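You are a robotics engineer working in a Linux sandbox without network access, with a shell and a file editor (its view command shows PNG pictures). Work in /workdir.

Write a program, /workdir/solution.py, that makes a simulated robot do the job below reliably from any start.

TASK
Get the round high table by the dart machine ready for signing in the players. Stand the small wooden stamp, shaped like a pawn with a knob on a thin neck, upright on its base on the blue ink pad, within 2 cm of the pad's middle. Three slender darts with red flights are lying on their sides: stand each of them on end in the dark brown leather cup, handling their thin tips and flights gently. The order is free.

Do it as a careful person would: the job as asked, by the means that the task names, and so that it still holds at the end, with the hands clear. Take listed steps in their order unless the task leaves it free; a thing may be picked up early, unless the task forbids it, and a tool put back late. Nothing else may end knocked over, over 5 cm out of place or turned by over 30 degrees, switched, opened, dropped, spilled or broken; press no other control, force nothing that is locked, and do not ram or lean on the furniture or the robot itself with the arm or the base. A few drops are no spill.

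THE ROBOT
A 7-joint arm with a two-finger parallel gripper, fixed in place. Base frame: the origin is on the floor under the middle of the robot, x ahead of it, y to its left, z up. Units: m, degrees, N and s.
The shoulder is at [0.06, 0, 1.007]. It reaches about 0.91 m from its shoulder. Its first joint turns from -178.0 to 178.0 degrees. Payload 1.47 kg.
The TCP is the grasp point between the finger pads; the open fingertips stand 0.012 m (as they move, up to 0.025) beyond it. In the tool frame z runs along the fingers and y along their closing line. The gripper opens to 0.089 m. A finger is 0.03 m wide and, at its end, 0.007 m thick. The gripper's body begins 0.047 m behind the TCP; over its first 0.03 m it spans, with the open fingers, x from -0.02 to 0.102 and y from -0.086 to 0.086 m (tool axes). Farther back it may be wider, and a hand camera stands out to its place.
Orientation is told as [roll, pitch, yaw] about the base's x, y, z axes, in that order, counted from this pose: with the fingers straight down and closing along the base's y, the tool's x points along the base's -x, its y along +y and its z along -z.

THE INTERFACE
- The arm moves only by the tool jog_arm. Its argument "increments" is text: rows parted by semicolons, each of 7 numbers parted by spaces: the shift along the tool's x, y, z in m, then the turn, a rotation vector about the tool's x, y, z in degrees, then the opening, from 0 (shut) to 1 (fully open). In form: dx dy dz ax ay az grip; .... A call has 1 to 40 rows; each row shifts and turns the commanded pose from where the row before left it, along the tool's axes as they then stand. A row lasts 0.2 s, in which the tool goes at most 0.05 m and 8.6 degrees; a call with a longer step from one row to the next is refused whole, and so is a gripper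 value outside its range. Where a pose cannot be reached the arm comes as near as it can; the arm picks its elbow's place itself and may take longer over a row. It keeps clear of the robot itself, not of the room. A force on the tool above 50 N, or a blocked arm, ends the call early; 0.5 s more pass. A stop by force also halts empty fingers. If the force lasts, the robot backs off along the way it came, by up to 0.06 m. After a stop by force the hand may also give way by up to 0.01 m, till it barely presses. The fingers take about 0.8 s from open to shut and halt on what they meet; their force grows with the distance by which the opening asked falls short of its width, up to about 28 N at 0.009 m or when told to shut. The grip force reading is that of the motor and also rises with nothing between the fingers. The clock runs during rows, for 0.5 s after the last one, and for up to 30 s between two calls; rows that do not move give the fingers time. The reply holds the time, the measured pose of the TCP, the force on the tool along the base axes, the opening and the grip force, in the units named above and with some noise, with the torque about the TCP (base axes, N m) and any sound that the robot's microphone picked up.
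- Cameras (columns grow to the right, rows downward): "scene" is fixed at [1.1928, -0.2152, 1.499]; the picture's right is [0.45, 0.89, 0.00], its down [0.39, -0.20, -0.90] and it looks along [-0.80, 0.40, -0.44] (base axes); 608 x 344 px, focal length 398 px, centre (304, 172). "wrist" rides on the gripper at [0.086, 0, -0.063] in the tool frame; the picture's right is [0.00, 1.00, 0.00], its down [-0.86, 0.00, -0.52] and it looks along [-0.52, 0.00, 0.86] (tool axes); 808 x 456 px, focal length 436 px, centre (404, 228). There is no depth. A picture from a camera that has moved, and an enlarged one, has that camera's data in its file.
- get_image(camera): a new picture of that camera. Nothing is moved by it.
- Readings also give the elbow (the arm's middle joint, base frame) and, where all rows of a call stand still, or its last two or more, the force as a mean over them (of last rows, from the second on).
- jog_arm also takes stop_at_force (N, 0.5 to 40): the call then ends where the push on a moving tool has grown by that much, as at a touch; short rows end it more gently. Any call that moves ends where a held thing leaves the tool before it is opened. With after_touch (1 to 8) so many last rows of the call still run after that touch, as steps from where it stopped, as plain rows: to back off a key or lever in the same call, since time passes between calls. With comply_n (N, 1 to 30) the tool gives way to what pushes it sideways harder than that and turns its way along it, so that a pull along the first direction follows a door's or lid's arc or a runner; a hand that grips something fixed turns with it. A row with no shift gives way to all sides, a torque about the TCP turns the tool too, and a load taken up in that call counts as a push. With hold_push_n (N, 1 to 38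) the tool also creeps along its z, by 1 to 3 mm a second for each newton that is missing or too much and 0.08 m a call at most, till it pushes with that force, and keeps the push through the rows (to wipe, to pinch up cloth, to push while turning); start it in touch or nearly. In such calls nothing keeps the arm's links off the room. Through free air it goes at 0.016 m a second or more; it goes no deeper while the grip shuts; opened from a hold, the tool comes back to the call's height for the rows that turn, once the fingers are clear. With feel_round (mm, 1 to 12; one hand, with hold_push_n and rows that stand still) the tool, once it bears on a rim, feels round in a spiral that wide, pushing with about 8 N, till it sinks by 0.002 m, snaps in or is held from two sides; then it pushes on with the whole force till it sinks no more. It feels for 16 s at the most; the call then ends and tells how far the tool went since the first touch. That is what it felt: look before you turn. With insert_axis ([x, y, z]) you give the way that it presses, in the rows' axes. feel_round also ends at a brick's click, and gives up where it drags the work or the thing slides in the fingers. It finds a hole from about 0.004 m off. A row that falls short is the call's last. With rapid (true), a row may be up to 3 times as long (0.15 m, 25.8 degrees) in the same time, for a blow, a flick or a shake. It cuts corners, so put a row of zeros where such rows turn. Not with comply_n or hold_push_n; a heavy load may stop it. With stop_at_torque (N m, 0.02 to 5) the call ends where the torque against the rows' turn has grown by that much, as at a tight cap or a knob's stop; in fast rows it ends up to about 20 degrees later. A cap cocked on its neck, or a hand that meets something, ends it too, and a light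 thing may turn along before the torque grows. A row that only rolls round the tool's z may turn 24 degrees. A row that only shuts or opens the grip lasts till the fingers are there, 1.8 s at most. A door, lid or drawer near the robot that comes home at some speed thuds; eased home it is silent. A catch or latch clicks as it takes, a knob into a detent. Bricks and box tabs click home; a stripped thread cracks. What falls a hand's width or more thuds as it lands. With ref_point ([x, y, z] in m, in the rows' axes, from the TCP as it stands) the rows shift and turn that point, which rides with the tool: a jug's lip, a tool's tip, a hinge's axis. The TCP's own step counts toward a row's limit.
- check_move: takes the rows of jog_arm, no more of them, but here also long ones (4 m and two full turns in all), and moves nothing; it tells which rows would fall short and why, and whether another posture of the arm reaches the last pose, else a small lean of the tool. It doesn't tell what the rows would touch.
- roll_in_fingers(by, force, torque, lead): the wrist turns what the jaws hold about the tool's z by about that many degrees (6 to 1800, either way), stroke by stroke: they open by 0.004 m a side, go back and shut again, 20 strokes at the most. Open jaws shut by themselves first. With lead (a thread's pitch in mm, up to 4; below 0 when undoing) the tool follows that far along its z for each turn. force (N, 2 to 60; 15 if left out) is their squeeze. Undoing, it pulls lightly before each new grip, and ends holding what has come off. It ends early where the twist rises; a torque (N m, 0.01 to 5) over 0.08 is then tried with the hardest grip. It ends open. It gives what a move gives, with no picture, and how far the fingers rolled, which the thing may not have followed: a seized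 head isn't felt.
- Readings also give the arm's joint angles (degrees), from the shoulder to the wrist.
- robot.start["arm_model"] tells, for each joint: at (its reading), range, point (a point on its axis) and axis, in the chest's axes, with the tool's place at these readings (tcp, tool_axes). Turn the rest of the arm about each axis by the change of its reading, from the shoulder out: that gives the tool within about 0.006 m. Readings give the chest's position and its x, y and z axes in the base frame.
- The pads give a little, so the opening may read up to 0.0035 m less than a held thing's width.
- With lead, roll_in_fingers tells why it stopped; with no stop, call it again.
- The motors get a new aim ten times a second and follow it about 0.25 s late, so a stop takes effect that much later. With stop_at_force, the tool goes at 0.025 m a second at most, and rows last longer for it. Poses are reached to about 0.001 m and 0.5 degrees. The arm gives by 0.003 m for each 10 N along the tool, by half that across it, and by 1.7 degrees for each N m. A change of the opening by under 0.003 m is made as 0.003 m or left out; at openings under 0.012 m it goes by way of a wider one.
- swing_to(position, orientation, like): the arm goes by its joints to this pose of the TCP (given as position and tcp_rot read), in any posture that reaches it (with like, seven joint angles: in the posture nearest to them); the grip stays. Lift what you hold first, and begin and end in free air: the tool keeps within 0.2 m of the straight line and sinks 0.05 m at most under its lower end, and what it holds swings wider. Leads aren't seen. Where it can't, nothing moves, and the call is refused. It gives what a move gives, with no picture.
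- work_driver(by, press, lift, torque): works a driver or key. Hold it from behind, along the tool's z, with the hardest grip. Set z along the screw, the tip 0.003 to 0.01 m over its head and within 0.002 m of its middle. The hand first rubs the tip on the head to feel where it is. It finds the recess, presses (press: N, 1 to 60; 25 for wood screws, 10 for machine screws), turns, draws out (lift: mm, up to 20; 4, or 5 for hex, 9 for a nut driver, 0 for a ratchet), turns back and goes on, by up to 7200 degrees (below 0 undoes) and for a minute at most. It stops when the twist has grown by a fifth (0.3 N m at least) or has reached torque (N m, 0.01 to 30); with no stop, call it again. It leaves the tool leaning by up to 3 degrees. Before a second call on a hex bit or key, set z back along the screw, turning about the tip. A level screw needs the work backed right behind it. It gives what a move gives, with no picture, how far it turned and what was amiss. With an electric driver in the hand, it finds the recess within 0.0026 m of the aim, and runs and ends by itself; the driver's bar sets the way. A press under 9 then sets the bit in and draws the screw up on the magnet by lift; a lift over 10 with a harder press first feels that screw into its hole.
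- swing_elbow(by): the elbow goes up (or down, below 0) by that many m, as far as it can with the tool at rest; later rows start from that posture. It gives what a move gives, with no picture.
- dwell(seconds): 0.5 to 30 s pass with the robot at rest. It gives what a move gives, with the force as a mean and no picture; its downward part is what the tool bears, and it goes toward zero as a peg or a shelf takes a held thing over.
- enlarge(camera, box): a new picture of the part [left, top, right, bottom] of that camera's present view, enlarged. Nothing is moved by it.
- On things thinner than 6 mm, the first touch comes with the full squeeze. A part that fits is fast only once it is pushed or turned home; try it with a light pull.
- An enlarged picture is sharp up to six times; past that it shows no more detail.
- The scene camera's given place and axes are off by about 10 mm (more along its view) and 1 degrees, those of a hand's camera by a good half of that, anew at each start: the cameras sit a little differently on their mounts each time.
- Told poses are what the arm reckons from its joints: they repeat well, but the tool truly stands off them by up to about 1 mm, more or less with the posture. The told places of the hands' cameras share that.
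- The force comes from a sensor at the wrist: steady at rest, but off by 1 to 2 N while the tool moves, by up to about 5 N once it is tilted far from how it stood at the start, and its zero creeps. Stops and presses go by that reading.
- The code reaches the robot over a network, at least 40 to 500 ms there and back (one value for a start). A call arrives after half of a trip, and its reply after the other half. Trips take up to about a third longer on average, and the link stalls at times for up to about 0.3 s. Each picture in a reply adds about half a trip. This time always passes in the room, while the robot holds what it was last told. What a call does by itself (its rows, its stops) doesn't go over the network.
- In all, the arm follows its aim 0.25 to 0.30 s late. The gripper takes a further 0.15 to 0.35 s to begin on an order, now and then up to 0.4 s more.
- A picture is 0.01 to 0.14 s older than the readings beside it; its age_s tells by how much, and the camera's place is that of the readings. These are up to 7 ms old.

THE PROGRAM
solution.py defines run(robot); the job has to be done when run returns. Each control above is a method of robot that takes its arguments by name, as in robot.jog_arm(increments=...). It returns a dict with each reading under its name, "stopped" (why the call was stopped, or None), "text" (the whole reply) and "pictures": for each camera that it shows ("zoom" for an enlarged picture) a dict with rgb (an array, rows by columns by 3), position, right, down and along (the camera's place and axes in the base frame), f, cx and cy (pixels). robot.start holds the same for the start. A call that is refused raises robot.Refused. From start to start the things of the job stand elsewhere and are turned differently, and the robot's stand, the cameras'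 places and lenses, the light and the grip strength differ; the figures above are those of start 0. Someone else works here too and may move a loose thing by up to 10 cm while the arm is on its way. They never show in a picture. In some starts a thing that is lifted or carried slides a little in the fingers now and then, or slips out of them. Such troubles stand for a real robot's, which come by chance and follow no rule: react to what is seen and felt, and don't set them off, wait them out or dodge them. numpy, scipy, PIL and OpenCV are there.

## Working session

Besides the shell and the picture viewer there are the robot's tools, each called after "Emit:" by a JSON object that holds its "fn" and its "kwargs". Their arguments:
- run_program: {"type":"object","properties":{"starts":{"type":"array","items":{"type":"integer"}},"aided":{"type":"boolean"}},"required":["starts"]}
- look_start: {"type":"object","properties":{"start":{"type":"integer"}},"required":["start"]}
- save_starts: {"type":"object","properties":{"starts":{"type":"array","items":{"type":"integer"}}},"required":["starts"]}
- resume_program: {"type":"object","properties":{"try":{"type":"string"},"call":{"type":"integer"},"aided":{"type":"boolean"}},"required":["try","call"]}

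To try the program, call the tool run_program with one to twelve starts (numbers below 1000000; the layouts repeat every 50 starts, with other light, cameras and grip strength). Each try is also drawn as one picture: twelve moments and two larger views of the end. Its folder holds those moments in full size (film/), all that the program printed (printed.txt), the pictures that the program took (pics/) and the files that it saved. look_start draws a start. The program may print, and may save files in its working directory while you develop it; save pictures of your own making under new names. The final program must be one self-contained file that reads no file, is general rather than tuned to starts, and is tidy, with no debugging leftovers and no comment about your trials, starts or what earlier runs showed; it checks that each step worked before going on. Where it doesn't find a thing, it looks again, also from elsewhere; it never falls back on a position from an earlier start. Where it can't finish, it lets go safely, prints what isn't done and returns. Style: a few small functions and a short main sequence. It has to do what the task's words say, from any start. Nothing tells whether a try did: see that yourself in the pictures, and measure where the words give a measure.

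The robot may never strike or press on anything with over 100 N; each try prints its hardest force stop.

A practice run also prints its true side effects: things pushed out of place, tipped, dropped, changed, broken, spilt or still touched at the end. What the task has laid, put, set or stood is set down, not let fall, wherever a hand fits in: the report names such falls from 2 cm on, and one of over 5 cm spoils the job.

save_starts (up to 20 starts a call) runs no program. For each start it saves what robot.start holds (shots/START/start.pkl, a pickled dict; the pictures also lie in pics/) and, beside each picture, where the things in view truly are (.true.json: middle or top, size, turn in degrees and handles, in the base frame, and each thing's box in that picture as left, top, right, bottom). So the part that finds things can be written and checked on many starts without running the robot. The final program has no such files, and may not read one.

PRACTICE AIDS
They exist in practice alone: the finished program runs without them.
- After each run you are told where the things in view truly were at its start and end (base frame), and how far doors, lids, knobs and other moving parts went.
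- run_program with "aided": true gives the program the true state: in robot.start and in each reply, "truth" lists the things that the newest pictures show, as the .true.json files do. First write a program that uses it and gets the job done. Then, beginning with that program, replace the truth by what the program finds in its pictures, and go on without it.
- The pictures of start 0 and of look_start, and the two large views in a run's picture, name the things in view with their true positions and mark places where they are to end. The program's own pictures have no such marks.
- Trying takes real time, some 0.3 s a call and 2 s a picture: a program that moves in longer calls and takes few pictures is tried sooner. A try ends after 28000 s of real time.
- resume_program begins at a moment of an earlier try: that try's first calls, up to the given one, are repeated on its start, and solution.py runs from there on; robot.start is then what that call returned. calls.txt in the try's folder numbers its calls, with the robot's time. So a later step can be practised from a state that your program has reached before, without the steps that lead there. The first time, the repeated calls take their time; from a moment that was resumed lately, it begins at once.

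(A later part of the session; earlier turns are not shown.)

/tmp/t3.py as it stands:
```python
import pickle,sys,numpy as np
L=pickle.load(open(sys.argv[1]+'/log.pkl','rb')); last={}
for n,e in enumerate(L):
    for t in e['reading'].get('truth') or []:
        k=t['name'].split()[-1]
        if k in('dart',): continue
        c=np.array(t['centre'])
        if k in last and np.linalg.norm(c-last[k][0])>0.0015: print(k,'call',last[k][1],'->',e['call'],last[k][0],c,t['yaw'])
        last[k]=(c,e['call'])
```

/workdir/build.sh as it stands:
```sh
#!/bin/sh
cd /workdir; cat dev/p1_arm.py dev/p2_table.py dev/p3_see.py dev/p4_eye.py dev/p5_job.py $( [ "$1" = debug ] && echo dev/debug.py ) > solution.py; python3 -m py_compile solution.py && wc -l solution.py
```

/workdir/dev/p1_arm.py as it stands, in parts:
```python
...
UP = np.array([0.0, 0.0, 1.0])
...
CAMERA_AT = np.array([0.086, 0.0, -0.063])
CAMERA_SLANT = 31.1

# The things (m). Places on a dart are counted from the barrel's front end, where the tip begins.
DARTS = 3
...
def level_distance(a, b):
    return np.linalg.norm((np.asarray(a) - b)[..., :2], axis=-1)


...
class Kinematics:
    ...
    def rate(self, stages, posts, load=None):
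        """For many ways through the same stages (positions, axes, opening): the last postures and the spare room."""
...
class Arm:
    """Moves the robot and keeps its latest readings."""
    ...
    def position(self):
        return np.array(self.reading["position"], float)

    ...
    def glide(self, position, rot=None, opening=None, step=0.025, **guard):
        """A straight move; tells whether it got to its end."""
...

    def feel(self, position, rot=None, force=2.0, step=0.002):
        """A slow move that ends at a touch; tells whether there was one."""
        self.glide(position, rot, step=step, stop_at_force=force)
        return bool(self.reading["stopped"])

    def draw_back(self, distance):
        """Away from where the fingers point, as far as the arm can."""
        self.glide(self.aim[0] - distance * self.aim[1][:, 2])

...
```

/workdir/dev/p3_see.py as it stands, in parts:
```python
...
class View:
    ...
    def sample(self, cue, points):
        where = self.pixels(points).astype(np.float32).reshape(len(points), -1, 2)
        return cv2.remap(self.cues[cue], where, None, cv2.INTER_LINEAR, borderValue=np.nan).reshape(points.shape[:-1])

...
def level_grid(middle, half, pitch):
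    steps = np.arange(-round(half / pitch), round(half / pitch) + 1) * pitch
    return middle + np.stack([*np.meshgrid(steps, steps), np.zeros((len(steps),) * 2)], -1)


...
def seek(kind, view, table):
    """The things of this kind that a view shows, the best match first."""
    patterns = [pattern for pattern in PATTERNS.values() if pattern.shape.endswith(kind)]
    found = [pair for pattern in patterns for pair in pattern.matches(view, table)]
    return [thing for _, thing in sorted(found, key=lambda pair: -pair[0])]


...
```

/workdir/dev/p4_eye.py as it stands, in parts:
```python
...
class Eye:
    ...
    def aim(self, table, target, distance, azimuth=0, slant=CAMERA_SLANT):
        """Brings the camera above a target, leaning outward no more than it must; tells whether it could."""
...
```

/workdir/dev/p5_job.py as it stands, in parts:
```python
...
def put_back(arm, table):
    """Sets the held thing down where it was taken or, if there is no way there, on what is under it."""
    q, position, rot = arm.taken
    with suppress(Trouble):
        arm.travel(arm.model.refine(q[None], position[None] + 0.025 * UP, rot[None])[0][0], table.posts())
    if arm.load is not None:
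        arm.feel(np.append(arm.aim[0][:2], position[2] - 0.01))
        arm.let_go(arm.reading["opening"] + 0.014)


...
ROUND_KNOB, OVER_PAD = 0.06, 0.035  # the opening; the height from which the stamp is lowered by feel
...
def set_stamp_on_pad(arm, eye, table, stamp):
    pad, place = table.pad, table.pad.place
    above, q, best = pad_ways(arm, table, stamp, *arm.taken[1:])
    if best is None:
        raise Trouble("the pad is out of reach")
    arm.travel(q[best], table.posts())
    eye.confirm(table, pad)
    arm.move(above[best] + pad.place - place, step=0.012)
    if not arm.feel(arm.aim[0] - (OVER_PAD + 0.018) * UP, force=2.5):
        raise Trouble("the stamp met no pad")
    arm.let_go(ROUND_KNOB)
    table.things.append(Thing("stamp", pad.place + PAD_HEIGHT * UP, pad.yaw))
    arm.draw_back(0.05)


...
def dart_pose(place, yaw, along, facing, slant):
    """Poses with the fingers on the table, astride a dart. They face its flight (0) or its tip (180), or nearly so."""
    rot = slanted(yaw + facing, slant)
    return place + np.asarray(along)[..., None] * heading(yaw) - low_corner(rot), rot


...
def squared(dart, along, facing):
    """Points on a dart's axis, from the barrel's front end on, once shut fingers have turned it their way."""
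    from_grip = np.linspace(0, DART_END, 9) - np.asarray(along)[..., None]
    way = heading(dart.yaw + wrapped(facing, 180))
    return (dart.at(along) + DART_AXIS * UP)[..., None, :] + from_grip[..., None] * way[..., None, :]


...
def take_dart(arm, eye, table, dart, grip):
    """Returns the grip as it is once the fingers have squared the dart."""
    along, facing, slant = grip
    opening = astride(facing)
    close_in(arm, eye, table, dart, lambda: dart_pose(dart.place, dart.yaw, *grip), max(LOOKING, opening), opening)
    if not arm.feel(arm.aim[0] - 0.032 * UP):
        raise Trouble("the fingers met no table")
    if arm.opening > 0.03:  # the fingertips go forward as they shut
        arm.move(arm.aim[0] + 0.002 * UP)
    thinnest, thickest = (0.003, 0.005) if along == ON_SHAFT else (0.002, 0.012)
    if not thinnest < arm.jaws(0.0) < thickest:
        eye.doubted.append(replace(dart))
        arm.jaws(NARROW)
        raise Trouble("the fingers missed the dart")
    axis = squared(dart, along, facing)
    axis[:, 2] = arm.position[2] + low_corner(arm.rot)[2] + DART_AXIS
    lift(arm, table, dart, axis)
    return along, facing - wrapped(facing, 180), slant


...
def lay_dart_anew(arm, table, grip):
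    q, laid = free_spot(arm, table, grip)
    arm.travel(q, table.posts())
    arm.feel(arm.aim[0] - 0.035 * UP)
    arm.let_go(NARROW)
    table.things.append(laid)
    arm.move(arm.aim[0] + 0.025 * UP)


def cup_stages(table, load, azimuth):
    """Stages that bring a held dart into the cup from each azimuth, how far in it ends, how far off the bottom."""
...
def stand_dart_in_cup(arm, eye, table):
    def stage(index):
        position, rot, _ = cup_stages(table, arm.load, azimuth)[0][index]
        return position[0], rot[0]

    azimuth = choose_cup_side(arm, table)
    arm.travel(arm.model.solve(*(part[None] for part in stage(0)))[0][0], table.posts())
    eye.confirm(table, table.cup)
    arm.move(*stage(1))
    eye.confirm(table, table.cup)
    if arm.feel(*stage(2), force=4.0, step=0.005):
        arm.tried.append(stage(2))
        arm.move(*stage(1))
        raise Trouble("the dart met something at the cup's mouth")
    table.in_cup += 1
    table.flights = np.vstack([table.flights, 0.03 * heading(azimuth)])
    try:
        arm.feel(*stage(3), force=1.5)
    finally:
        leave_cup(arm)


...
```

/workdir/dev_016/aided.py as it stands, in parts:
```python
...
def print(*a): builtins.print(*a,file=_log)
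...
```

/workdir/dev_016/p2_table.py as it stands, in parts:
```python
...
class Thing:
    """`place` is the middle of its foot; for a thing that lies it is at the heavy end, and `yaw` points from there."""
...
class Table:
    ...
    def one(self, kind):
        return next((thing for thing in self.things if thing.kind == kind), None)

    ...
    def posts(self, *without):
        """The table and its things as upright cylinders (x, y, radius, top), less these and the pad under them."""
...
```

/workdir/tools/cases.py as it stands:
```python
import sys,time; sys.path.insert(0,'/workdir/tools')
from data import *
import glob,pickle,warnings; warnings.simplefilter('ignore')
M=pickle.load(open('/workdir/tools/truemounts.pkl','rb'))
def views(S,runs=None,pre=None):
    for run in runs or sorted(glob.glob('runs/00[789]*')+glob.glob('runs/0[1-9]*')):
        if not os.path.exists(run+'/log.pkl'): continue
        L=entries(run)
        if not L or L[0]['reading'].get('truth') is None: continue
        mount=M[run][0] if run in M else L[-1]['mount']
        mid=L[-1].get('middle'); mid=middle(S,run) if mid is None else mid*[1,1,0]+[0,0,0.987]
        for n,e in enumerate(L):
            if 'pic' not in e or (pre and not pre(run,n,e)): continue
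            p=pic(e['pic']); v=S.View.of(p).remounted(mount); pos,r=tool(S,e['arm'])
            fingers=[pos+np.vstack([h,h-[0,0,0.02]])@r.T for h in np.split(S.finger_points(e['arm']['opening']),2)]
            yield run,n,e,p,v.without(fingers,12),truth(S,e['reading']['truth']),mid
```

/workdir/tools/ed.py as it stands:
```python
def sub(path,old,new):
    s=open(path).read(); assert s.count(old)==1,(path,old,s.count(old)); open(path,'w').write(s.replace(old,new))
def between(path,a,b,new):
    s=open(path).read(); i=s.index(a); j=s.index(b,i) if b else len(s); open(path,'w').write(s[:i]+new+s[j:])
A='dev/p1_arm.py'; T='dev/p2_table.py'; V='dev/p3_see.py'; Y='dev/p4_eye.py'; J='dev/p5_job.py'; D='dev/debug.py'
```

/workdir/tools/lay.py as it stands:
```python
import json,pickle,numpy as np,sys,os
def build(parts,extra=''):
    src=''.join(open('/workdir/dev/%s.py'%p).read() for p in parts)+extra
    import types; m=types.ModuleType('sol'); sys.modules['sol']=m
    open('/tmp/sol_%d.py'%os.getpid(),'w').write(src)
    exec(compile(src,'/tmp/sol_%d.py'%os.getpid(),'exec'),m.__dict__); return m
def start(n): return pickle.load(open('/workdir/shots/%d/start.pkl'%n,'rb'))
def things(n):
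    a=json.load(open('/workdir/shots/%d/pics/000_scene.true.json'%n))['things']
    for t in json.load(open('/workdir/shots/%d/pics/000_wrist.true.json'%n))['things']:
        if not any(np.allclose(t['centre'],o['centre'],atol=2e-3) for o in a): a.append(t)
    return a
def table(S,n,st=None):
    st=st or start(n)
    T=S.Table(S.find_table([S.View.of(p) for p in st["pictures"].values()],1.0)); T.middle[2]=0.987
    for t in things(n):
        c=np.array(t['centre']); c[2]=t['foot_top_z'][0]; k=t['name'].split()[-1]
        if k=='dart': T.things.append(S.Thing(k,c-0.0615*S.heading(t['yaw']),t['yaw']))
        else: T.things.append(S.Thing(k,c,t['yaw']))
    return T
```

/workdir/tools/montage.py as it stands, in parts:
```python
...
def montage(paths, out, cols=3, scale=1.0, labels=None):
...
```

```bash
cd /workdir; for r in 010_start53 011_start53 012_start73; do echo == $r; grep -B4 -A2 -E "stopped in row [37]:.* (3[0-9])\.[0-9]*\]" runs/$r/log.txt | cut -c1-200; done; grep -E "^A|stop_at|jog" runs/018_start942962/printed.txt | head
```

```text
== 010_start53
      35 swi t52.0 [0.5102, -0.0173, 1.0873] F[0.0, 0.0, -0.7] o0.0279 q[0, -1, 5, 98, -13, 89, 116]  err [-0.1  0.5  0.1]
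   pic 11 call 36
    confirm pad True [ 0.499 -0.057  0.987] 84 d0.19 e3.5
      37 jog t53.6 [0.4998, -0.0568, 1.0828] F[0.5, 1.7, 7.5] o0.0279 q[-2, -4, 2, 102, -14, 86, 112]  err [1.3 0.7 5.6]
      38 jog t54.7 [0.4995, -0.0573, 1.083] F[-0.2, 0.5, 0.6] o0.0279 q[-2, -4, 2, 102, -14, 86, 112] stopped in row 3: the force on the tool changed by as much a err [-0.3 -0.5 33.2]
      39 jog t56.0 [0.4984, -0.0576, 1.0826] F[0.1, 0.0, -0.1] o0.0597 q[-2, -4, 2, 102, -14, 87, 112]  err [-1.1 -0.3 -0.4]
      40 jog t57.3 [0.503, -0.0451, 1.1304] F[0.0, 0.2, -0.3] o0.0597 q[-1, -1, 3, 92, -14, 95, 112]  err [-0.6 -0.  -0.9]
== 011_start53
== 012_start73
      123 jog t196.0 [0.3983, 0.2116, 1.1891] F[0.6, -0.1, 0.7] o0.0036 q[21, -33, 4, 120, 14, 68, 154]  err [ 0.7 -0.2 -0. ]
   pic 33 call 124
    confirm cup [0.401 0.215 0.989] 2 d0.25 e1.3
      125 jog t199.6 [0.3915, 0.2048, 1.1227] F[0.6, 0.3, 0.2] o0.0036 q[23, -42, 2, 139, 18, 52, 150]  err [-0.2 -0.4 -0.4]
      126 jog t201.7 [0.3942, 0.2077, 1.1123] F[1.1, 0.4, 0.3] o0.0036 q[23, -40, 3, 139, 18, 51, 150] stopped in row 7: the force on the tool changed by as much a err [-4.8 -5.6 33.2]
LEAVE_CUP
      127 jog t203.0 [0.3938, 0.2076, 1.1121] F[0.5, 0.3, 0.6] o0.012 q[23, -40, 3, 140, 18, 51, 150]  err [-0.4 -0.1 -0.2]
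```

```bash
cd /workdir; cat > /tmp/e.py <<'E'
import sys; sys.path.insert(0,'tools')
from ed import *
between(A,'''    def feel(self''','''    def draw_back''','''    def feel(self, position, rot=None, beyond=0.0, force=2.0, step=0.002):
        """A slow move, and on downward by `beyond`, that ends at a touch; tells whether there was one.

        The force reading is unsteady in motion, so a light touch well above `position` is tried with a firmer push.
        """
        for push in np.arange(force, SURE_TOUCH + 0.1):
            self.glide(position - beyond * UP, rot, step=step, stop_at_force=float(push))
            if not self.reading["stopped"] or self.position[2] < position[2] + 0.008:
                break
        return bool(self.reading["stopped"])

''')
sub(A,'''CAMERA_SLANT = 31.1
''','''CAMERA_SLANT = 31.1
SURE_TOUCH = 4.0  # N
''')
sub(J,"arm.feel(np.append(arm.aim[0][:2], position[2] - 0.01))","arm.feel(np.append(arm.aim[0][:2], position[2]), beyond=0.01)")
sub(J,"arm.feel(arm.aim[0] - (OVER_PAD + 0.018) * UP, force=2.5)","arm.feel(arm.aim[0] - OVER_PAD * UP, beyond=0.018, force=3.0)")
sub(J,"arm.feel(arm.aim[0] - 0.032 * UP)","arm.feel(arm.aim[0] - 0.012 * UP, beyond=0.02)")
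sub(J,"arm.feel(arm.aim[0] - 0.035 * UP)","arm.feel(arm.aim[0] - 0.025 * UP, beyond=0.01)")
sub(J,"arm.feel(*stage(2), force=4.0, step=0.005)","arm.feel(*stage(2), force=SURE_TOUCH, step=0.005)")
E
python /tmp/e.py; grep -n "feel(" dev/p*.py; ./build.sh debug; awk 'length>120' dev/p*.py
```

```text
dev/p1_arm.py:246:    def feel(self, position, rot=None, beyond=0.0, force=2.0, step=0.002):
dev/p5_job.py:60:        arm.feel(np.append(arm.aim[0][:2], position[2]), beyond=0.01)
dev/p5_job.py:115:    arm.feel(*knob_pose(stamp, rot))
dev/p5_job.py:131:    if not arm.feel(arm.aim[0] - OVER_PAD * UP, beyond=0.018, force=3.0):
dev/p5_job.py:213:    if not arm.feel(arm.aim[0] - 0.012 * UP, beyond=0.02):
dev/p5_job.py:255:    arm.feel(arm.aim[0] - 0.025 * UP, beyond=0.01)
dev/p5_job.py:321:    if arm.feel(*stage(2), force=SURE_TOUCH, step=0.005):
dev/p5_job.py:328:        arm.feel(*stage(3), force=1.5)
1223 solution.py
```

Emit:
{"fn": "run_program", "kwargs": {"starts": [942962,73,780185,293115,479239,150862,668048,923227,108635,889721,192956,384365], "aided": true}}

```text
start 942962: the program ran to its end; ended at 503 s after 275 calls; force stops 0; side effects: none; picture: runs/019_start942962/film.png
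truly, at the start (base frame, m): rubber stamp middle [0.535, 0.249, 1.026], turned -135.0 degrees; ink pad middle [0.602, 0.357, 0.994], turned -31.0 degrees; soft-tip dart middle [0.739, 0.27, 0.992], turned -53.0 degrees; dice cup middle [0.607, 0.053, 1.032], turned -96.0 degrees; soft-tip dart middle [0.686, 0.183, 0.992], turned -130.0 degrees; soft-tip dart middle [0.771, 0.104, 0.992], turned -54.0 degrees
truly, at the end (base frame, m): rubber stamp middle [0.601, 0.355, 1.039], turned -153.0 degrees; ink pad middle [0.6, 0.358, 0.994], turned -32.0 degrees; soft-tip dart middle [0.625, 0.052, 1.051], turned -2.0 degrees; dice cup middle [0.607, 0.053, 1.032], turned -96.0 degrees; soft-tip dart middle [0.62, 0.073, 1.052], turned 56.0 degrees; soft-tip dart middle [0.628, 0.043, 1.051], turned 4.0 degrees
Starting the step anew: the held thing left the fingers.
Starting the step anew: the dart is no longer where it was.
Done.

start 73: the program ran to its end; ended at 303 s after 195 calls; force stops 0; side effects: none; picture: runs/019_start73/film.png
truly, at the start (base frame, m): rubber stamp middle [0.573, 0.213, 1.026], turned -135.0 degrees; ink pad middle [0.549, 0.339, 0.994], turned -133.0 degrees; soft-tip dart middle [0.664, 0.272, 0.992], turned -59.0 degrees; dice cup middle [0.401, 0.214, 1.032], turned 130.0 degrees; soft-tip dart middle [0.637, 0.134, 0.992], turned -130.0 degrees; soft-tip dart middle [0.664, 0.082, 0.992], turned -129.0 degrees
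truly, at the end (base frame, m): rubber stamp middle [0.548, 0.339, 1.039], turned -132.0 degrees; ink pad middle [0.549, 0.339, 0.994], turned -133.0 degrees; soft-tip dart middle [0.419, 0.21, 1.051], turned -12.0 degrees; dice cup middle [0.402, 0.214, 1.032], turned 130.0 degrees; soft-tip dart middle [0.421, 0.201, 1.052], turned -18.0 degrees; soft-tip dart middle [0.416, 0.23, 1.051], turned 14.0 degrees; brass token middle [0.662, 0.379, 0.988], turned 109.0 degrees
Done.

start 780185: the program ran to its end; ended at 311 s after 189 calls; force stops 0; side effects: none; picture: runs/019_start780185/film.png
truly, at the start (base frame, m): rubber stamp middle [0.525, 0.383, 1.026], turned -135.0 degrees; ink pad middle [0.487, 0.46, 0.994], turned -135.0 degrees; soft-tip dart middle [0.525, 0.299, 0.992], turned -132.0 degrees; dice cup middle [0.501, 0.101, 1.032], turned -146.0 degrees; soft-tip dart middle [0.557, 0.267, 0.992], turned -130.0 degrees; soft-tip dart middle [0.717, 0.257, 0.992], turned 62.0 degrees
truly, at the end (base frame, m): rubber stamp middle [0.484, 0.464, 1.039], turned -135.0 degrees; ink pad middle [0.487, 0.46, 0.994], turned -135.0 degrees; soft-tip dart middle [0.515, 0.083, 1.052], turned -17.0 degrees; dice cup middle [0.499, 0.1, 1.032], turned -145.0 degrees; soft-tip dart middle [0.517, 0.115, 1.051], turned 21.0 degrees; soft-tip dart middle [0.511, 0.09, 1.052], turned -45.0 degrees
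Done.

start 293115: the program ran to its end; ended at 322 s after 194 calls; force stops 0; side effects: none; picture: runs/019_start293115/film.png
truly, at the start (base frame, m): rubber stamp middle [0.558, 0.443, 1.026], turned -135.0 degrees; ink pad middle [0.497, 0.361, 0.994], turned -82.0 degrees; soft-tip dart middle [0.545, 0.28, 0.992], turned -132.0 degrees; dice cup middle [0.367, 0.151, 1.032], turned 17.0 degrees; soft-tip dart middle [0.498, 0.189, 0.992], turned 132.0 degrees; soft-tip dart middle [0.651, 0.183, 0.992], turned -111.0 degrees
truly, at the end (base frame, m): rubber stamp middle [0.496, 0.362, 1.039], turned -81.0 degrees; ink pad middle [0.497, 0.361, 0.994], turned -82.0 degrees; soft-tip dart middle [0.388, 0.14, 1.051], turned 8.0 degrees; dice cup middle [0.367, 0.151, 1.032], turned 17.0 degrees; soft-tip dart middle [0.38, 0.169, 1.052], turned 45.0 degrees; soft-tip dart middle [0.381, 0.145, 1.052], turned -19.0 degrees
Starting the step anew: the held thing left the fingers.
Done.

start 479239: the program ran to its end; ended at 2249 s after 1277 calls; force stops 0; side effects: none; picture: runs/019_start479239/film.png
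truly, at the start (base frame, m): rubber stamp middle [0.465, 0.27, 1.026], turned -135.0 degrees; ink pad middle [0.607, 0.444, 0.994], turned 164.0 degrees; soft-tip dart middle [0.593, 0.141, 0.992], turned 33.0 degrees; dice cup middle [0.424, 0.347, 1.032], turned 11.0 degrees; soft-tip dart middle [0.734, 0.168, 0.992], turned -132.0 degrees; soft-tip dart middle [0.766, 0.129, 0.992], turned -137.0 degrees
truly, at the end (base frame, m): rubber stamp middle [0.604, 0.454, 1.039], turned 170.0 degrees; ink pad middle [0.607, 0.444, 0.994], turned 164.0 degrees; soft-tip dart middle [0.491, 0.188, 0.992], turned -177.0 degrees; dice cup middle [0.421, 0.348, 1.032], turned 13.0 degrees; soft-tip dart middle [0.42, 0.334, 1.052], turned -120.0 degrees; soft-tip dart middle [0.423, 0.364, 1.049], turned 69.0 degrees; brass token middle [0.76, 0.405, 0.988], turned 109.0 degrees
Starting the step anew: the held thing left the fingers.
Starting the step anew: the held thing left the fingers.
Starting the step anew: the held thing left the fingers.
Starting the step anew: the hand cannot get a dart into the cup.
Starting the step anew: the hand cannot get a dart into the cup.
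Starting the step anew: the hand cannot get a dart into the cup.
Starting the step anew: the hand cannot get a dart into the cup.
Starting the step anew: the hand cannot get a dart into the cup.
Starting the step anew: the held thing left the fingers.
Starting the step anew: the hand cannot get a dart into the cup.
Starting the step anew: the hand cannot get a dart into the cup.
Starting the step anew: the hand cannot get a dart into the cup.
Starting the step anew: the hand cannot get a dart into the cup.
Starting the step anew: the hand cannot get a dart into the cup.
Starting the step anew: the hand cannot get a dart into the cup.
Starting the step anew: the hand cannot get a dart into the cup.
Starting the step anew: the hand cannot get a dart into the cup.
Starting the step anew: the hand cannot get a dart into the cup.
Starting the step anew: the hand cannot get a dart into the cup.
Starting the step anew: the hand cannot get a dart into the cup.
Not done: 2 of the darts not seen to go into the cup

start 150862: the program ran to its end; ended at 409 s after 256 calls; force stops 0; side effects: none; picture: runs/019_start150862/film.png
truly, at the start (base frame, m): rubber stamp middle [0.535, 0.249, 1.026], turned -135.0 degrees; ink pad middle [0.602, 0.357, 0.994], turned -31.0 degrees; soft-tip dart middle [0.739, 0.27, 0.992], turned -53.0 degrees; dice cup middle [0.607, 0.053, 1.032], turned -96.0 degrees; soft-tip dart middle [0.686, 0.183, 0.992], turned -130.0 degrees; soft-tip dart middle [0.771, 0.104, 0.992], turned -54.0 degrees
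truly, at the end (base frame, m): rubber stamp middle [0.601, 0.357, 1.039], turned -151.0 degrees; ink pad middle [0.602, 0.357, 0.994], turned -31.0 degrees; soft-tip dart middle [0.624, 0.052, 1.052], turned -7.0 degrees; dice cup middle [0.607, 0.053, 1.032], turned -96.0 degrees; soft-tip dart middle [0.62, 0.074, 1.052], turned 55.0 degrees; soft-tip dart middle [0.63, 0.045, 1.052], turned -16.0 degrees
Starting the step anew: the fingers missed the dart.
Starting the step anew: the held thing left the fingers.
Done.

start 668048: the program ran to its end; ended at 274 s after 182 calls; force stops 0; side effects: none; picture: runs/019_start668048/film.png
truly, at the start (base frame, m): rubber stamp middle [0.563, 0.446, 1.026], turned -135.0 degrees; ink pad middle [0.456, 0.385, 0.994], turned -47.0 degrees; soft-tip dart middle [0.444, 0.191, 0.992], turned -80.0 degrees; dice cup middle [0.321, 0.255, 1.032], turned 68.0 degrees; soft-tip dart middle [0.556, 0.268, 0.992], turned -130.0 degrees; soft-tip dart middle [0.624, 0.175, 0.992], turned 132.0 degrees
truly, at the end (base frame, m): rubber stamp middle [0.456, 0.385, 1.039], turned -43.0 degrees; ink pad middle [0.456, 0.385, 0.994], turned -47.0 degrees; soft-tip dart middle [0.332, 0.233, 1.052], turned -55.0 degrees; dice cup middle [0.321, 0.255, 1.032], turned 68.0 degrees; soft-tip dart middle [0.335, 0.244, 1.051], turned -37.0 degrees; soft-tip dart middle [0.343, 0.261, 1.052], turned 3.0 degrees
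Starting the step anew: the dart is no longer where it was.
Done.

start 923227: the program ran to its end; ended at 259 s after 166 calls; force stops 0; side effects: none; picture: runs/019_start923227/film.png
truly, at the start (base frame, m): rubber stamp middle [0.39, 0.317, 1.026], turned -135.0 degrees; ink pad middle [0.546, 0.455, 0.994], turned -102.0 degrees; soft-tip dart middle [0.558, 0.192, 0.992], turned 132.0 degrees; dice cup middle [0.39, 0.188, 1.032], turned 179.0 degrees; soft-tip dart middle [0.678, 0.239, 0.992], turned -20.0 degrees; soft-tip dart middle [0.686, 0.08, 0.992], turned -123.0 degrees
truly, at the end (base frame, m): rubber stamp middle [0.546, 0.455, 1.039], turned -117.0 degrees; ink pad middle [0.546, 0.455, 0.994], turned -102.0 degrees; soft-tip dart middle [0.4, 0.211, 1.051], turned 101.0 degrees; dice cup middle [0.391, 0.189, 1.032], turned 179.0 degrees; soft-tip dart middle [0.392, 0.206, 1.052], turned 86.0 degrees; soft-tip dart middle [0.37, 0.198, 1.051], turned 144.0 degrees
Done.

start 108635: the program ran to its end; ended at 473 s after 265 calls; force stops 0; side effects: none; picture: runs/019_start108635/film.png
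truly, at the start (base frame, m): rubber stamp middle [0.525, 0.383, 1.026], turned -135.0 degrees; ink pad middle [0.487, 0.46, 0.994], turned -135.0 degrees; soft-tip dart middle [0.525, 0.299, 0.992], turned -132.0 degrees; dice cup middle [0.501, 0.101, 1.032], turned -146.0 degrees; soft-tip dart middle [0.557, 0.267, 0.992], turned -130.0 degrees; soft-tip dart middle [0.717, 0.257, 0.992], turned 62.0 degrees
truly, at the end (base frame, m): rubber stamp middle [0.487, 0.46, 1.039], turned -134.0 degrees; ink pad middle [0.487, 0.46, 0.994], turned -135.0 degrees; soft-tip dart middle [0.523, 0.093, 1.052], turned -15.0 degrees; dice cup middle [0.501, 0.101, 1.032], turned -146.0 degrees; soft-tip dart middle [0.513, 0.12, 1.052], turned 68.0 degrees; soft-tip dart middle [0.505, 0.116, 1.051], turned 68.0 degrees
Starting the step anew: the held thing left the fingers.
Starting the step anew: the held thing left the fingers.
Starting the step anew: the dart is no longer where it was.
Done.

start 889721: the program ran to its end; ended at 492 s after 327 calls; force stops 0; side effects: none; picture: runs/019_start889721/film.png
truly, at the start (base frame, m): rubber stamp middle [0.524, 0.274, 1.026], turned -135.0 degrees; ink pad middle [0.595, 0.39, 0.994], turned -126.0 degrees; soft-tip dart middle [0.71, 0.21, 0.992], turned 66.0 degrees; dice cup middle [0.639, -0.049, 1.032], turned 46.0 degrees; soft-tip dart middle [0.733, 0.091, 0.992], turned -130.0 degrees; soft-tip dart middle [0.805, 0.048, 0.992], turned -161.0 degrees
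truly, at the end (base frame, m): rubber stamp middle [0.594, 0.39, 1.039], turned -127.0 degrees; ink pad middle [0.595, 0.39, 0.994], turned -126.0 degrees; soft-tip dart middle [0.661, -0.056, 1.052], turned -30.0 degrees; dice cup middle [0.639, -0.049, 1.032], turned 46.0 degrees; soft-tip dart middle [0.65, -0.029, 1.051], turned 34.0 degrees; soft-tip dart middle [0.652, -0.037, 1.051], turned 41.0 degrees
Starting the step anew: the cup is no longer where it was.
Starting the step anew: the held thing left the fingers.
Starting the step anew: the held thing left the fingers.
Done.

start 192956: the program ran to its end; ended at 343 s after 210 calls; force stops 0; side effects: none; picture: runs/019_start192956/film.png
truly, at the start (base frame, m): rubber stamp middle [0.387, 0.271, 1.026], turned -135.0 degrees; ink pad middle [0.524, 0.247, 0.994], turned 107.0 degrees; soft-tip dart middle [0.708, 0.277, 0.992], turned -17.0 degrees; dice cup middle [0.458, -0.006, 1.032], turned 167.0 degrees; soft-tip dart middle [0.635, 0.155, 0.992], turned -134.0 degrees; soft-tip dart middle [0.697, 0.101, 0.992], turned -178.0 degrees
truly, at the end (base frame, m): rubber stamp middle [0.524, 0.246, 1.039], turned -132.0 degrees; ink pad middle [0.524, 0.247, 0.994], turned 107.0 degrees; soft-tip dart middle [0.481, 0.001, 1.051], turned 0.0 degrees; dice cup middle [0.459, -0.006, 1.032], turned 167.0 degrees; soft-tip dart middle [0.467, -0.027, 1.052], turned -54.0 degrees; soft-tip dart middle [0.464, -0.018, 1.052], turned -69.0 degrees
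Done.

start 384365: the program ran to its end; ended at 418 s after 245 calls; force stops 0; side effects: none; picture: runs/019_start384365/film.png
truly, at the start (base frame, m): rubber stamp middle [0.558, 0.443, 1.026], turned -135.0 degrees; ink pad middle [0.497, 0.361, 0.994], turned -82.0 degrees; soft-tip dart middle [0.545, 0.28, 0.992], turned -132.0 degrees; dice cup middle [0.367, 0.151, 1.032], turned 17.0 degrees; soft-tip dart middle [0.498, 0.189, 0.992], turned 132.0 degrees; soft-tip dart middle [0.651, 0.183, 0.992], turned -111.0 degrees
truly, at the end (base frame, m): rubber stamp middle [0.495, 0.359, 1.039], turned -82.0 degrees; ink pad middle [0.495, 0.361, 0.994], turned -81.0 degrees; soft-tip dart middle [0.365, 0.133, 1.052], turned -98.0 degrees; dice cup middle [0.367, 0.15, 1.032], turned 17.0 degrees; soft-tip dart middle [0.387, 0.139, 1.051], turned -47.0 degrees; soft-tip dart middle [0.357, 0.13, 1.051], turned -90.0 degrees
Starting the step anew: the dart is no longer where it was.
Starting the step anew: the held thing left the fingers.
Starting the step anew: the held thing left the fingers.
Done.
```

```bash
cd /workdir; grep -E "^[A-Z]|confirm cup|left the tool" runs/019_start479239/log.txt | grep -v SURVEY | cut -c1-190 | head -70; python /tmp/t3.py runs/019_start479239 | head -20
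```

```text
CAL [  0.7   1.4 -27.3] [ 0.32 -0.01 -1.28] [0.592  0.312  0.9853]
TABLE ['dart', 'dart', 'pad', 'dart', 'token', 'stamp', 'cup'] in_cup 0 flights 0 stands False cpu 17
TAKE STAMP [0.465 0.269 0.985] stamp [-0.01  0.26 -0.97]
SET_STAMP_ON_PAD
TABLE ['dart', 'dart', 'pad', 'dart', 'token', 'cup', 'stamp'] in_cup 0 flights 0 stands True cpu 23
TAKE DART [0.783 0.213 0.985] 228 [7.4e-02 1.8e+02 4.5e+01]
CUP SIDE [330.] [array([0.021]), array([0.001])]
    confirm cup [0.423 0.346 0.985] -3 d0.27 e1.3
    confirm cup [0.423 0.346 0.985] -3 d0.27 e1.3
LEAVE_CUP
TABLE ['dart', 'pad', 'dart', 'token', 'cup', 'stamp'] in_cup 1 flights 144 stands True cpu 27
TAKE DART [0.82  0.169 0.985] 222 [7.4e-02 1.8e+02 5.0e+01]
CUP SIDE [54.] [array([0.021]), array([0.001])]
    confirm cup [0.423 0.346 0.985] 6 d0.27 e1.3
    confirm cup [0.423 0.346 0.985] 6 d0.27 e1.3
      105 jog t193.6 [0.4166, 0.3373, 1.1461] F[0.1, -0.4, -0.1] o0.0 q[38, -20, 2, 120, 10, 50, 162] stopped in row 9: the held thing left the tool; the commande err [ 1.8  2.1 26.2]
PRINT Starting the step anew: the held thing left the fingers.
TABLE ['dart', 'pad', 'token', 'cup', 'stamp', 'dart'] in_cup 1 flights 245 stands True cpu 39
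TAKE DART [0.54  0.104 0.985] 33 [3.0e-02 2.1e+02 2.0e+01]
      147 jog t265.7 [0.5539, 0.1133, 1.0345] F[-0.4, 0.2, 0.7] o0.0 q[23, 18, -4, 83, -13, 94, 136] stopped in row 3: the held thing left the tool; the commande err [  3.7   1.2 -11.9]
PRINT Starting the step anew: the held thing left the fingers.
TABLE ['dart', 'pad', 'token', 'cup', 'stamp'] in_cup 1 flights 246 stands True cpu 54
TAKE DART [0.552 0.097 0.985] 50 [ 0.03  0.   20.  ]
LAY_DART_ANEW
      195 swi t347.2 [0.5701, 0.135, 1.0686] F[-0.3, 0.3, 0.3] o0.0 q[14, 13, 0, 84, 1, 87, 71] the held thing left the tool; the commanded pose is now the  err [-0.5 -1.6 -0.2]
PRINT Starting the step anew: the held thing left the fingers.
TABLE ['dart', 'pad', 'token', 'cup', 'stamp'] in_cup 1 flights 241 stands True cpu 67
TAKE DART [0.534 0.164 0.985] 313 [ 0.03  0.   20.  ]
LAY_DART_ANEW
TABLE ['pad', 'token', 'cup', 'dart', 'stamp'] in_cup 1 flights 237 stands True cpu 81
TAKE DART [0.568 0.164 0.985] 222 [7.4e-02 1.8e+02 5.0e+01]
PRINT Starting the step anew: the hand cannot get a dart into the cup.
PUT_BACK
TABLE ['pad', 'token', 'cup', 'dart', 'stamp'] in_cup 1 flights 244 stands True cpu 95
TAKE DART [0.57  0.16  0.985] 223 [7.4e-02 1.8e+02 5.0e+01]
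PRINT Starting the step anew: the hand cannot get a dart into the cup.
PUT_BACK
TABLE ['pad', 'token', 'cup', 'dart', 'stamp'] in_cup 1 flights 244 stands True cpu 109
TAKE DART [0.568 0.159 0.985] 224 [3.0e-02 1.8e+02 2.0e+01]
LAY_DART_ANEW
TABLE ['dart', 'pad', 'token', 'cup', 'stamp'] in_cup 1 flights 237 stands True cpu 123
TAKE DART [0.581 0.166 0.985] 182 [7.4e-02 1.8e+02 4.5e+01]
PRINT Starting the step anew: the hand cannot get a dart into the cup.
PUT_BACK
TABLE ['dart', 'pad', 'token', 'cup', 'stamp'] in_cup 1 flights 246 stands True cpu 137
TAKE DART [0.582 0.166 0.985] 183 [7.4e-02 1.8e+02 4.5e+01]
PRINT Starting the step anew: the hand cannot get a dart into the cup.
PUT_BACK
TABLE ['dart', 'pad', 'token', 'cup', 'stamp'] in_cup 1 flights 237 stands True cpu 149
TAKE DART [0.581 0.167 0.985] 184 [3.0e-02 1.8e+02 2.0e+01]
LAY_DART_ANEW
TABLE ['dart', 'pad', 'token', 'cup', 'stamp'] in_cup 1 flights 236 stands True cpu 162
TAKE DART [0.57  0.192 0.985] 220 [7.4e-02 1.8e+02 5.0e+01]
PRINT Starting the step anew: the hand cannot get a dart into the cup.
PUT_BACK
TABLE ['dart', 'pad', 'token', 'cup', 'stamp'] in_cup 1 flights 244 stands True cpu 175
TAKE DART [0.571 0.192 0.985] 221 [7.4e-02 1.8e+02 5.0e+01]
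PRINT Starting the step anew: the held thing left the fingers.
      590 jog t1042.9 [0.4956, 0.1327, 1.0441] F[0.8, -0.7, 0.2] o0.0 q[19, -29, -5, 149, 54, 24, -73] stopped in row 1: the held thing left the tool; the commande err [ 17.6   4.2 -45.6]
TABLE ['dart', 'pad', 'token', 'cup', 'stamp'] in_cup 1 flights 237 stands True cpu 188
TAKE DART [0.556 0.186 0.985] 219 [7.4e-02 1.8e+02 5.0e+01]
PRINT Starting the step anew: the hand cannot get a dart into the cup.
PUT_BACK
TABLE ['dart', 'pad', 'token', 'cup', 'stamp'] in_cup 1 flights 238 stands True cpu 202
TAKE DART [0.556 0.186 0.985] 220 [7.4e-02 1.8e+02 5.0e+01]
PRINT Starting the step anew: the hand cannot get a dart into the cup.
PUT_BACK
TABLE ['dart', 'pad', 'token', 'cup', 'stamp'] in_cup 1 flights 246 stands True cpu 217
TAKE DART [0.554 0.185 0.985] 220 [3.0e-02 1.8e+02 2.0e+01]
LAY_DART_ANEW
stamp call 31 -> 39 [0.465 0.27  1.026] [0.571 0.427 1.071] 170.0
stamp call 39 -> 46 [0.571 0.427 1.071] [0.604 0.454 1.039] 170.0
cup call 104 -> 111 [0.424 0.347 1.032] [0.421 0.348 1.032] 13.0
```

View /workdir/runs/019_start479239/film.png

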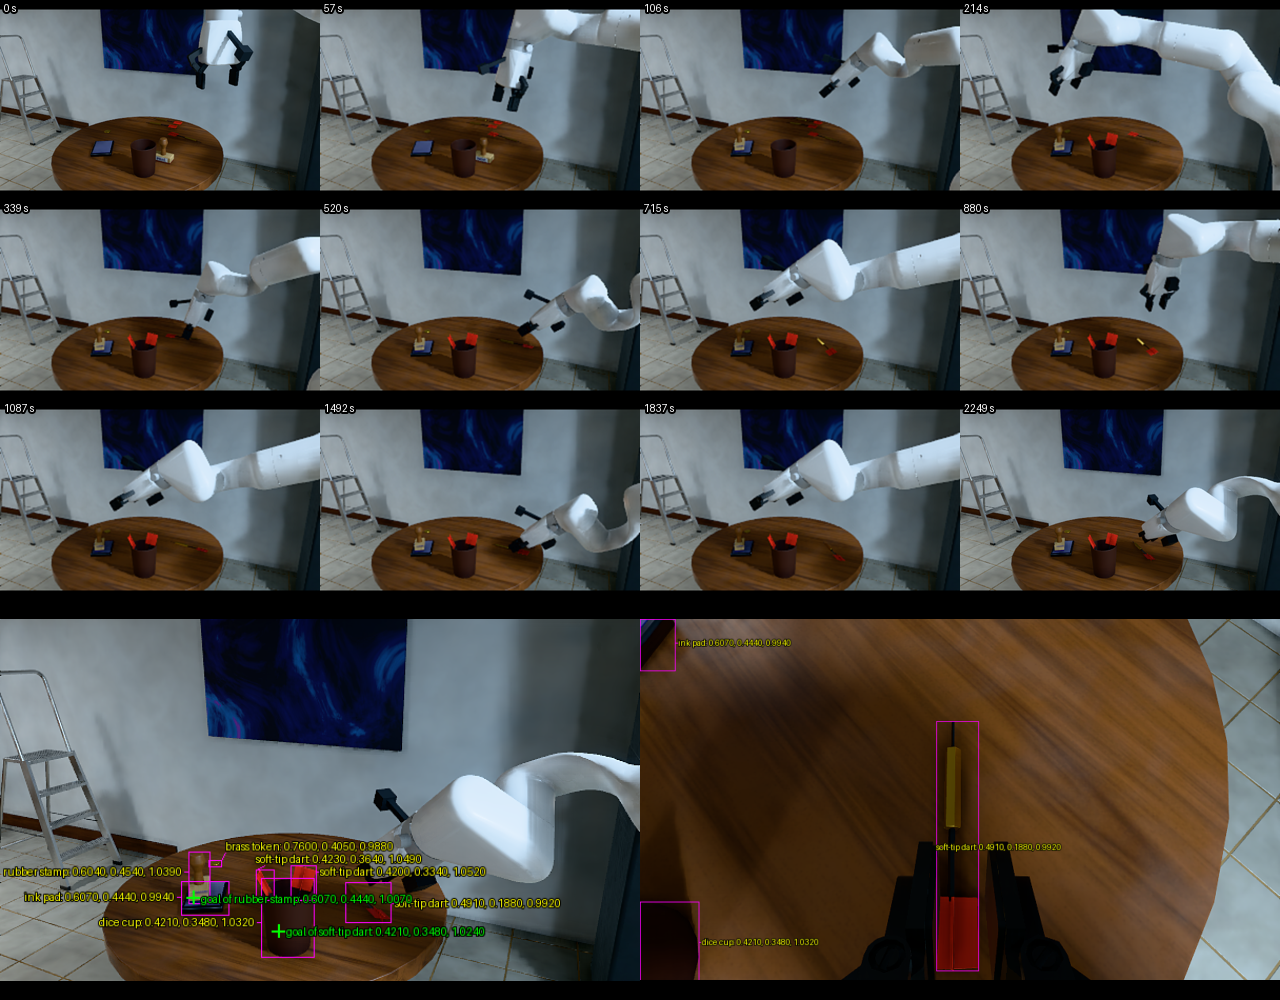

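```bash
cd /workdir; grep -n -B14 -A1 "flights 244 stands True cpu 95" runs/019_start479239/log.txt | grep -E "pic|seen cup" | tail -4; grep -E "pic|seen cup|TABLE" runs/019_start479239/log.txt | grep -B1 "cup\[.*d0.2[0-9]" | head -24; cat tools/data.py; cat tools/logs.py
```

```text
555-   pic 108 call 318
560-   pic 109 call 320
561-    seen cup[0.420 0.349 -2 d0.36]e1.6
564-   pic 110 call 322
   pic 8 call 25
    seen cup[0.423 0.346 -7 d0.27]e1.5
--
   pic 14 call 50
    seen cup[0.423 0.346 -3 d0.27]e1.3
--
   pic 23 call 82
    seen cup[0.423 0.346 6 d0.27]e1.3
--
   pic 32 call 115
    seen cup[0.421 0.345 0 d0.27]e2.5
--
   pic 38 call 127
    seen cup[0.420 0.348 -3 d0.24]e1.3
--
   pic 47 call 157
    seen cup[0.421 0.346 -0 d0.27]e2.3
--
   pic 54 call 171
    seen cup[0.420 0.347 -0 d0.24]e1.7
--
   pic 65 call 204
    seen cup[0.420 0.346 -1 d0.27]e2.2
--
import sys; sys.path.insert(0,'/workdir/tools')
from lay import *; from logs import *; from montage import montage; import cv2, cam
def pic(p): return cam.load(p)
def tool(S,a): return np.array(a['position']), S.Rotation.from_euler('xyz',a['tcp_rot'],degrees=True).as_matrix()@S.FINGERS_DOWN
def truth(S,tr):
    out=[]
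    for t in tr:
        c=np.array(t['centre']); c[2]=t['foot_top_z'][0]; k=t['name'].split()[-1]
        if k=='dart':
            if t['foot_top_z'][1]>1.015: continue
            c=c-0.0615*S.heading(t['yaw']); c[2]=0.987
        if k=='stamp' and t.get('tilt',0)>60: out.append((k,S.Thing('fallen stamp',c-0.039*S.heading(t['yaw']+90),t['yaw']+90))); continue
        out.append((k,S.Thing(k,c,t['yaw'])))
    return out
def middle(S,run):
    return S.find_table([S.View.of(pic(run+'/pics/000_'+c)) for c in ('scene','wrist')],1.0)*[1,1,0]+[0,0,0.987]
import pickle,glob,json,numpy as np,os
def entries(run):
    L=pickle.load(open(run+'/log.pkl','rb'))
    pics=sorted(glob.glob(run+'/pics/*_wrist.png'))[1:]
    for e,p in zip(L,pics): e['pic']=p[:-4]
    return L
```

```bash
cd /workdir; cat > /tmp/t5.py <<'E'
import sys; sys.path.insert(0,'/workdir/tools')
from cases import *
import types
S=build(['p1_arm','p2_table','p3_see','p4_eye','p5_job'])
run='runs/019_start479239'; ims=[]
st=start(39); arm=S.Arm(types.SimpleNamespace(start=st))
for run,n,e,p,v,tr,mid in views(S,[run],lambda r,n,e:n in(23,29,32,65)):
    print(n,[(t['name'][-5:],t['centre'],t['yaw'],t.get('tilt')) for t in e['reading']['truth'] if 'dart' in t['name'] and t['centre'][2]>1.02])
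    ims.append((255*(cv2.imread(e['pic']+'.png')/255.)**0.7).astype(np.uint8))
    cup=S.seek('cup',v,S.Table(mid))[0]
    grid=S.level_grid(cup.mark+0.005*S.UP,0.056,0.002)
    red=S.ndimage.binary_opening(v.sample(S.RED,grid)>0.6)&(S.level_distance(grid,cup.place)<0.056)
    fl=grid[red]-cup.place
montage(ims,'view/m.png',2,1.0,['23','29','32','65'])
T=S.Table(mid,[cup]+[t for k,t in tr if k in('pad','stamp')],1,fl)
for slant in (50,45):
    pos,rot=S.dart_pose(np.zeros(3),0.0,0.074,180,slant); d=S.Thing('dart',np.zeros(3),0.0)
    load=(S.squared(d,0.074,180)-pos)@rot
    az=np.arange(0.0,360,12); stages,reach,gap=S.cup_stages(T,load,az); q,sp=arm.model.rate(stages,T.posts(cup))
    print(slant,' '.join('%d:r%.0f,g%.0f,s%.0f'%(a,1000*r,1000*g,1000*max(s,-0.099)) for a,r,g,s in zip(az,reach,gap,sp)))
E
python /tmp/t5.py
```

```text
23 [(' dart', [0.441, 0.332, 1.052], -46.0, 76)]Traceback (most recent call last):
  File "/tmp/t5.py", line 10, in <module>
    cup=S.seek('cup',v,S.Table(mid))[0]
        ~~~~~~~~~~~~~~~~~~~~~~~~~~~~^^^
IndexError: list index out of range
```

View /workdir/view/m.png

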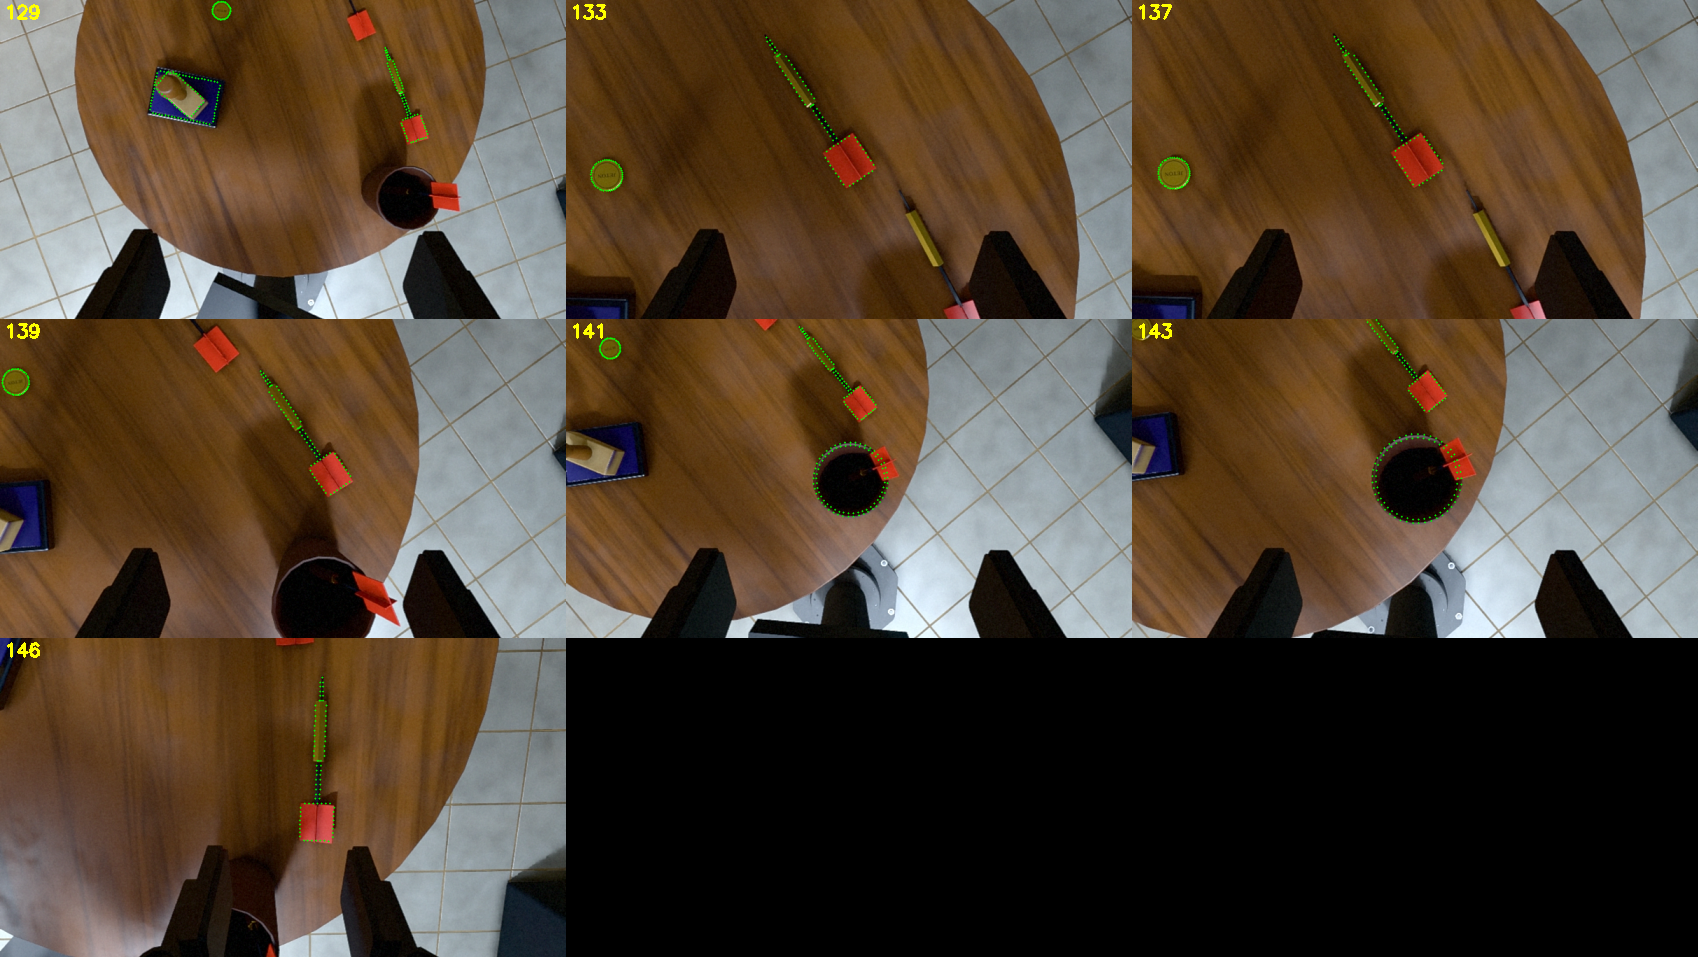

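```bash
cd /workdir; sed -i 's/^    cup=S.seek/    if n!=65: continue\n    cup=S.seek/; s/n in(23,29,32,65)/n in(23,28,32,65)/' /tmp/t5.py; python /tmp/t5.py
```

```text
23 [(' dart', [0.441, 0.332, 1.052], -46.0, 76)]
28 [(' dart', [0.441, 0.332, 1.052], -46.0, 76), (' dart', [0.406, 0.324, 1.193], 56.0, 78)]
32 [(' dart', [0.42, 0.334, 1.052], -120.0, 91), (' dart', [0.423, 0.364, 1.049], 69.0, 114)]
65 [(' dart', [0.42, 0.334, 1.052], -120.0, 91), (' dart', [0.423, 0.364, 1.049], 69.0, 114)]Traceback (most recent call last):
  File "/tmp/t5.py", line 11, in <module>
    cup=S.seek('cup',v,S.Table(mid))[0]
        ~~~~~~~~~~~~~~~~~~~~~~~~~~~~^^^
IndexError: list index out of range
```

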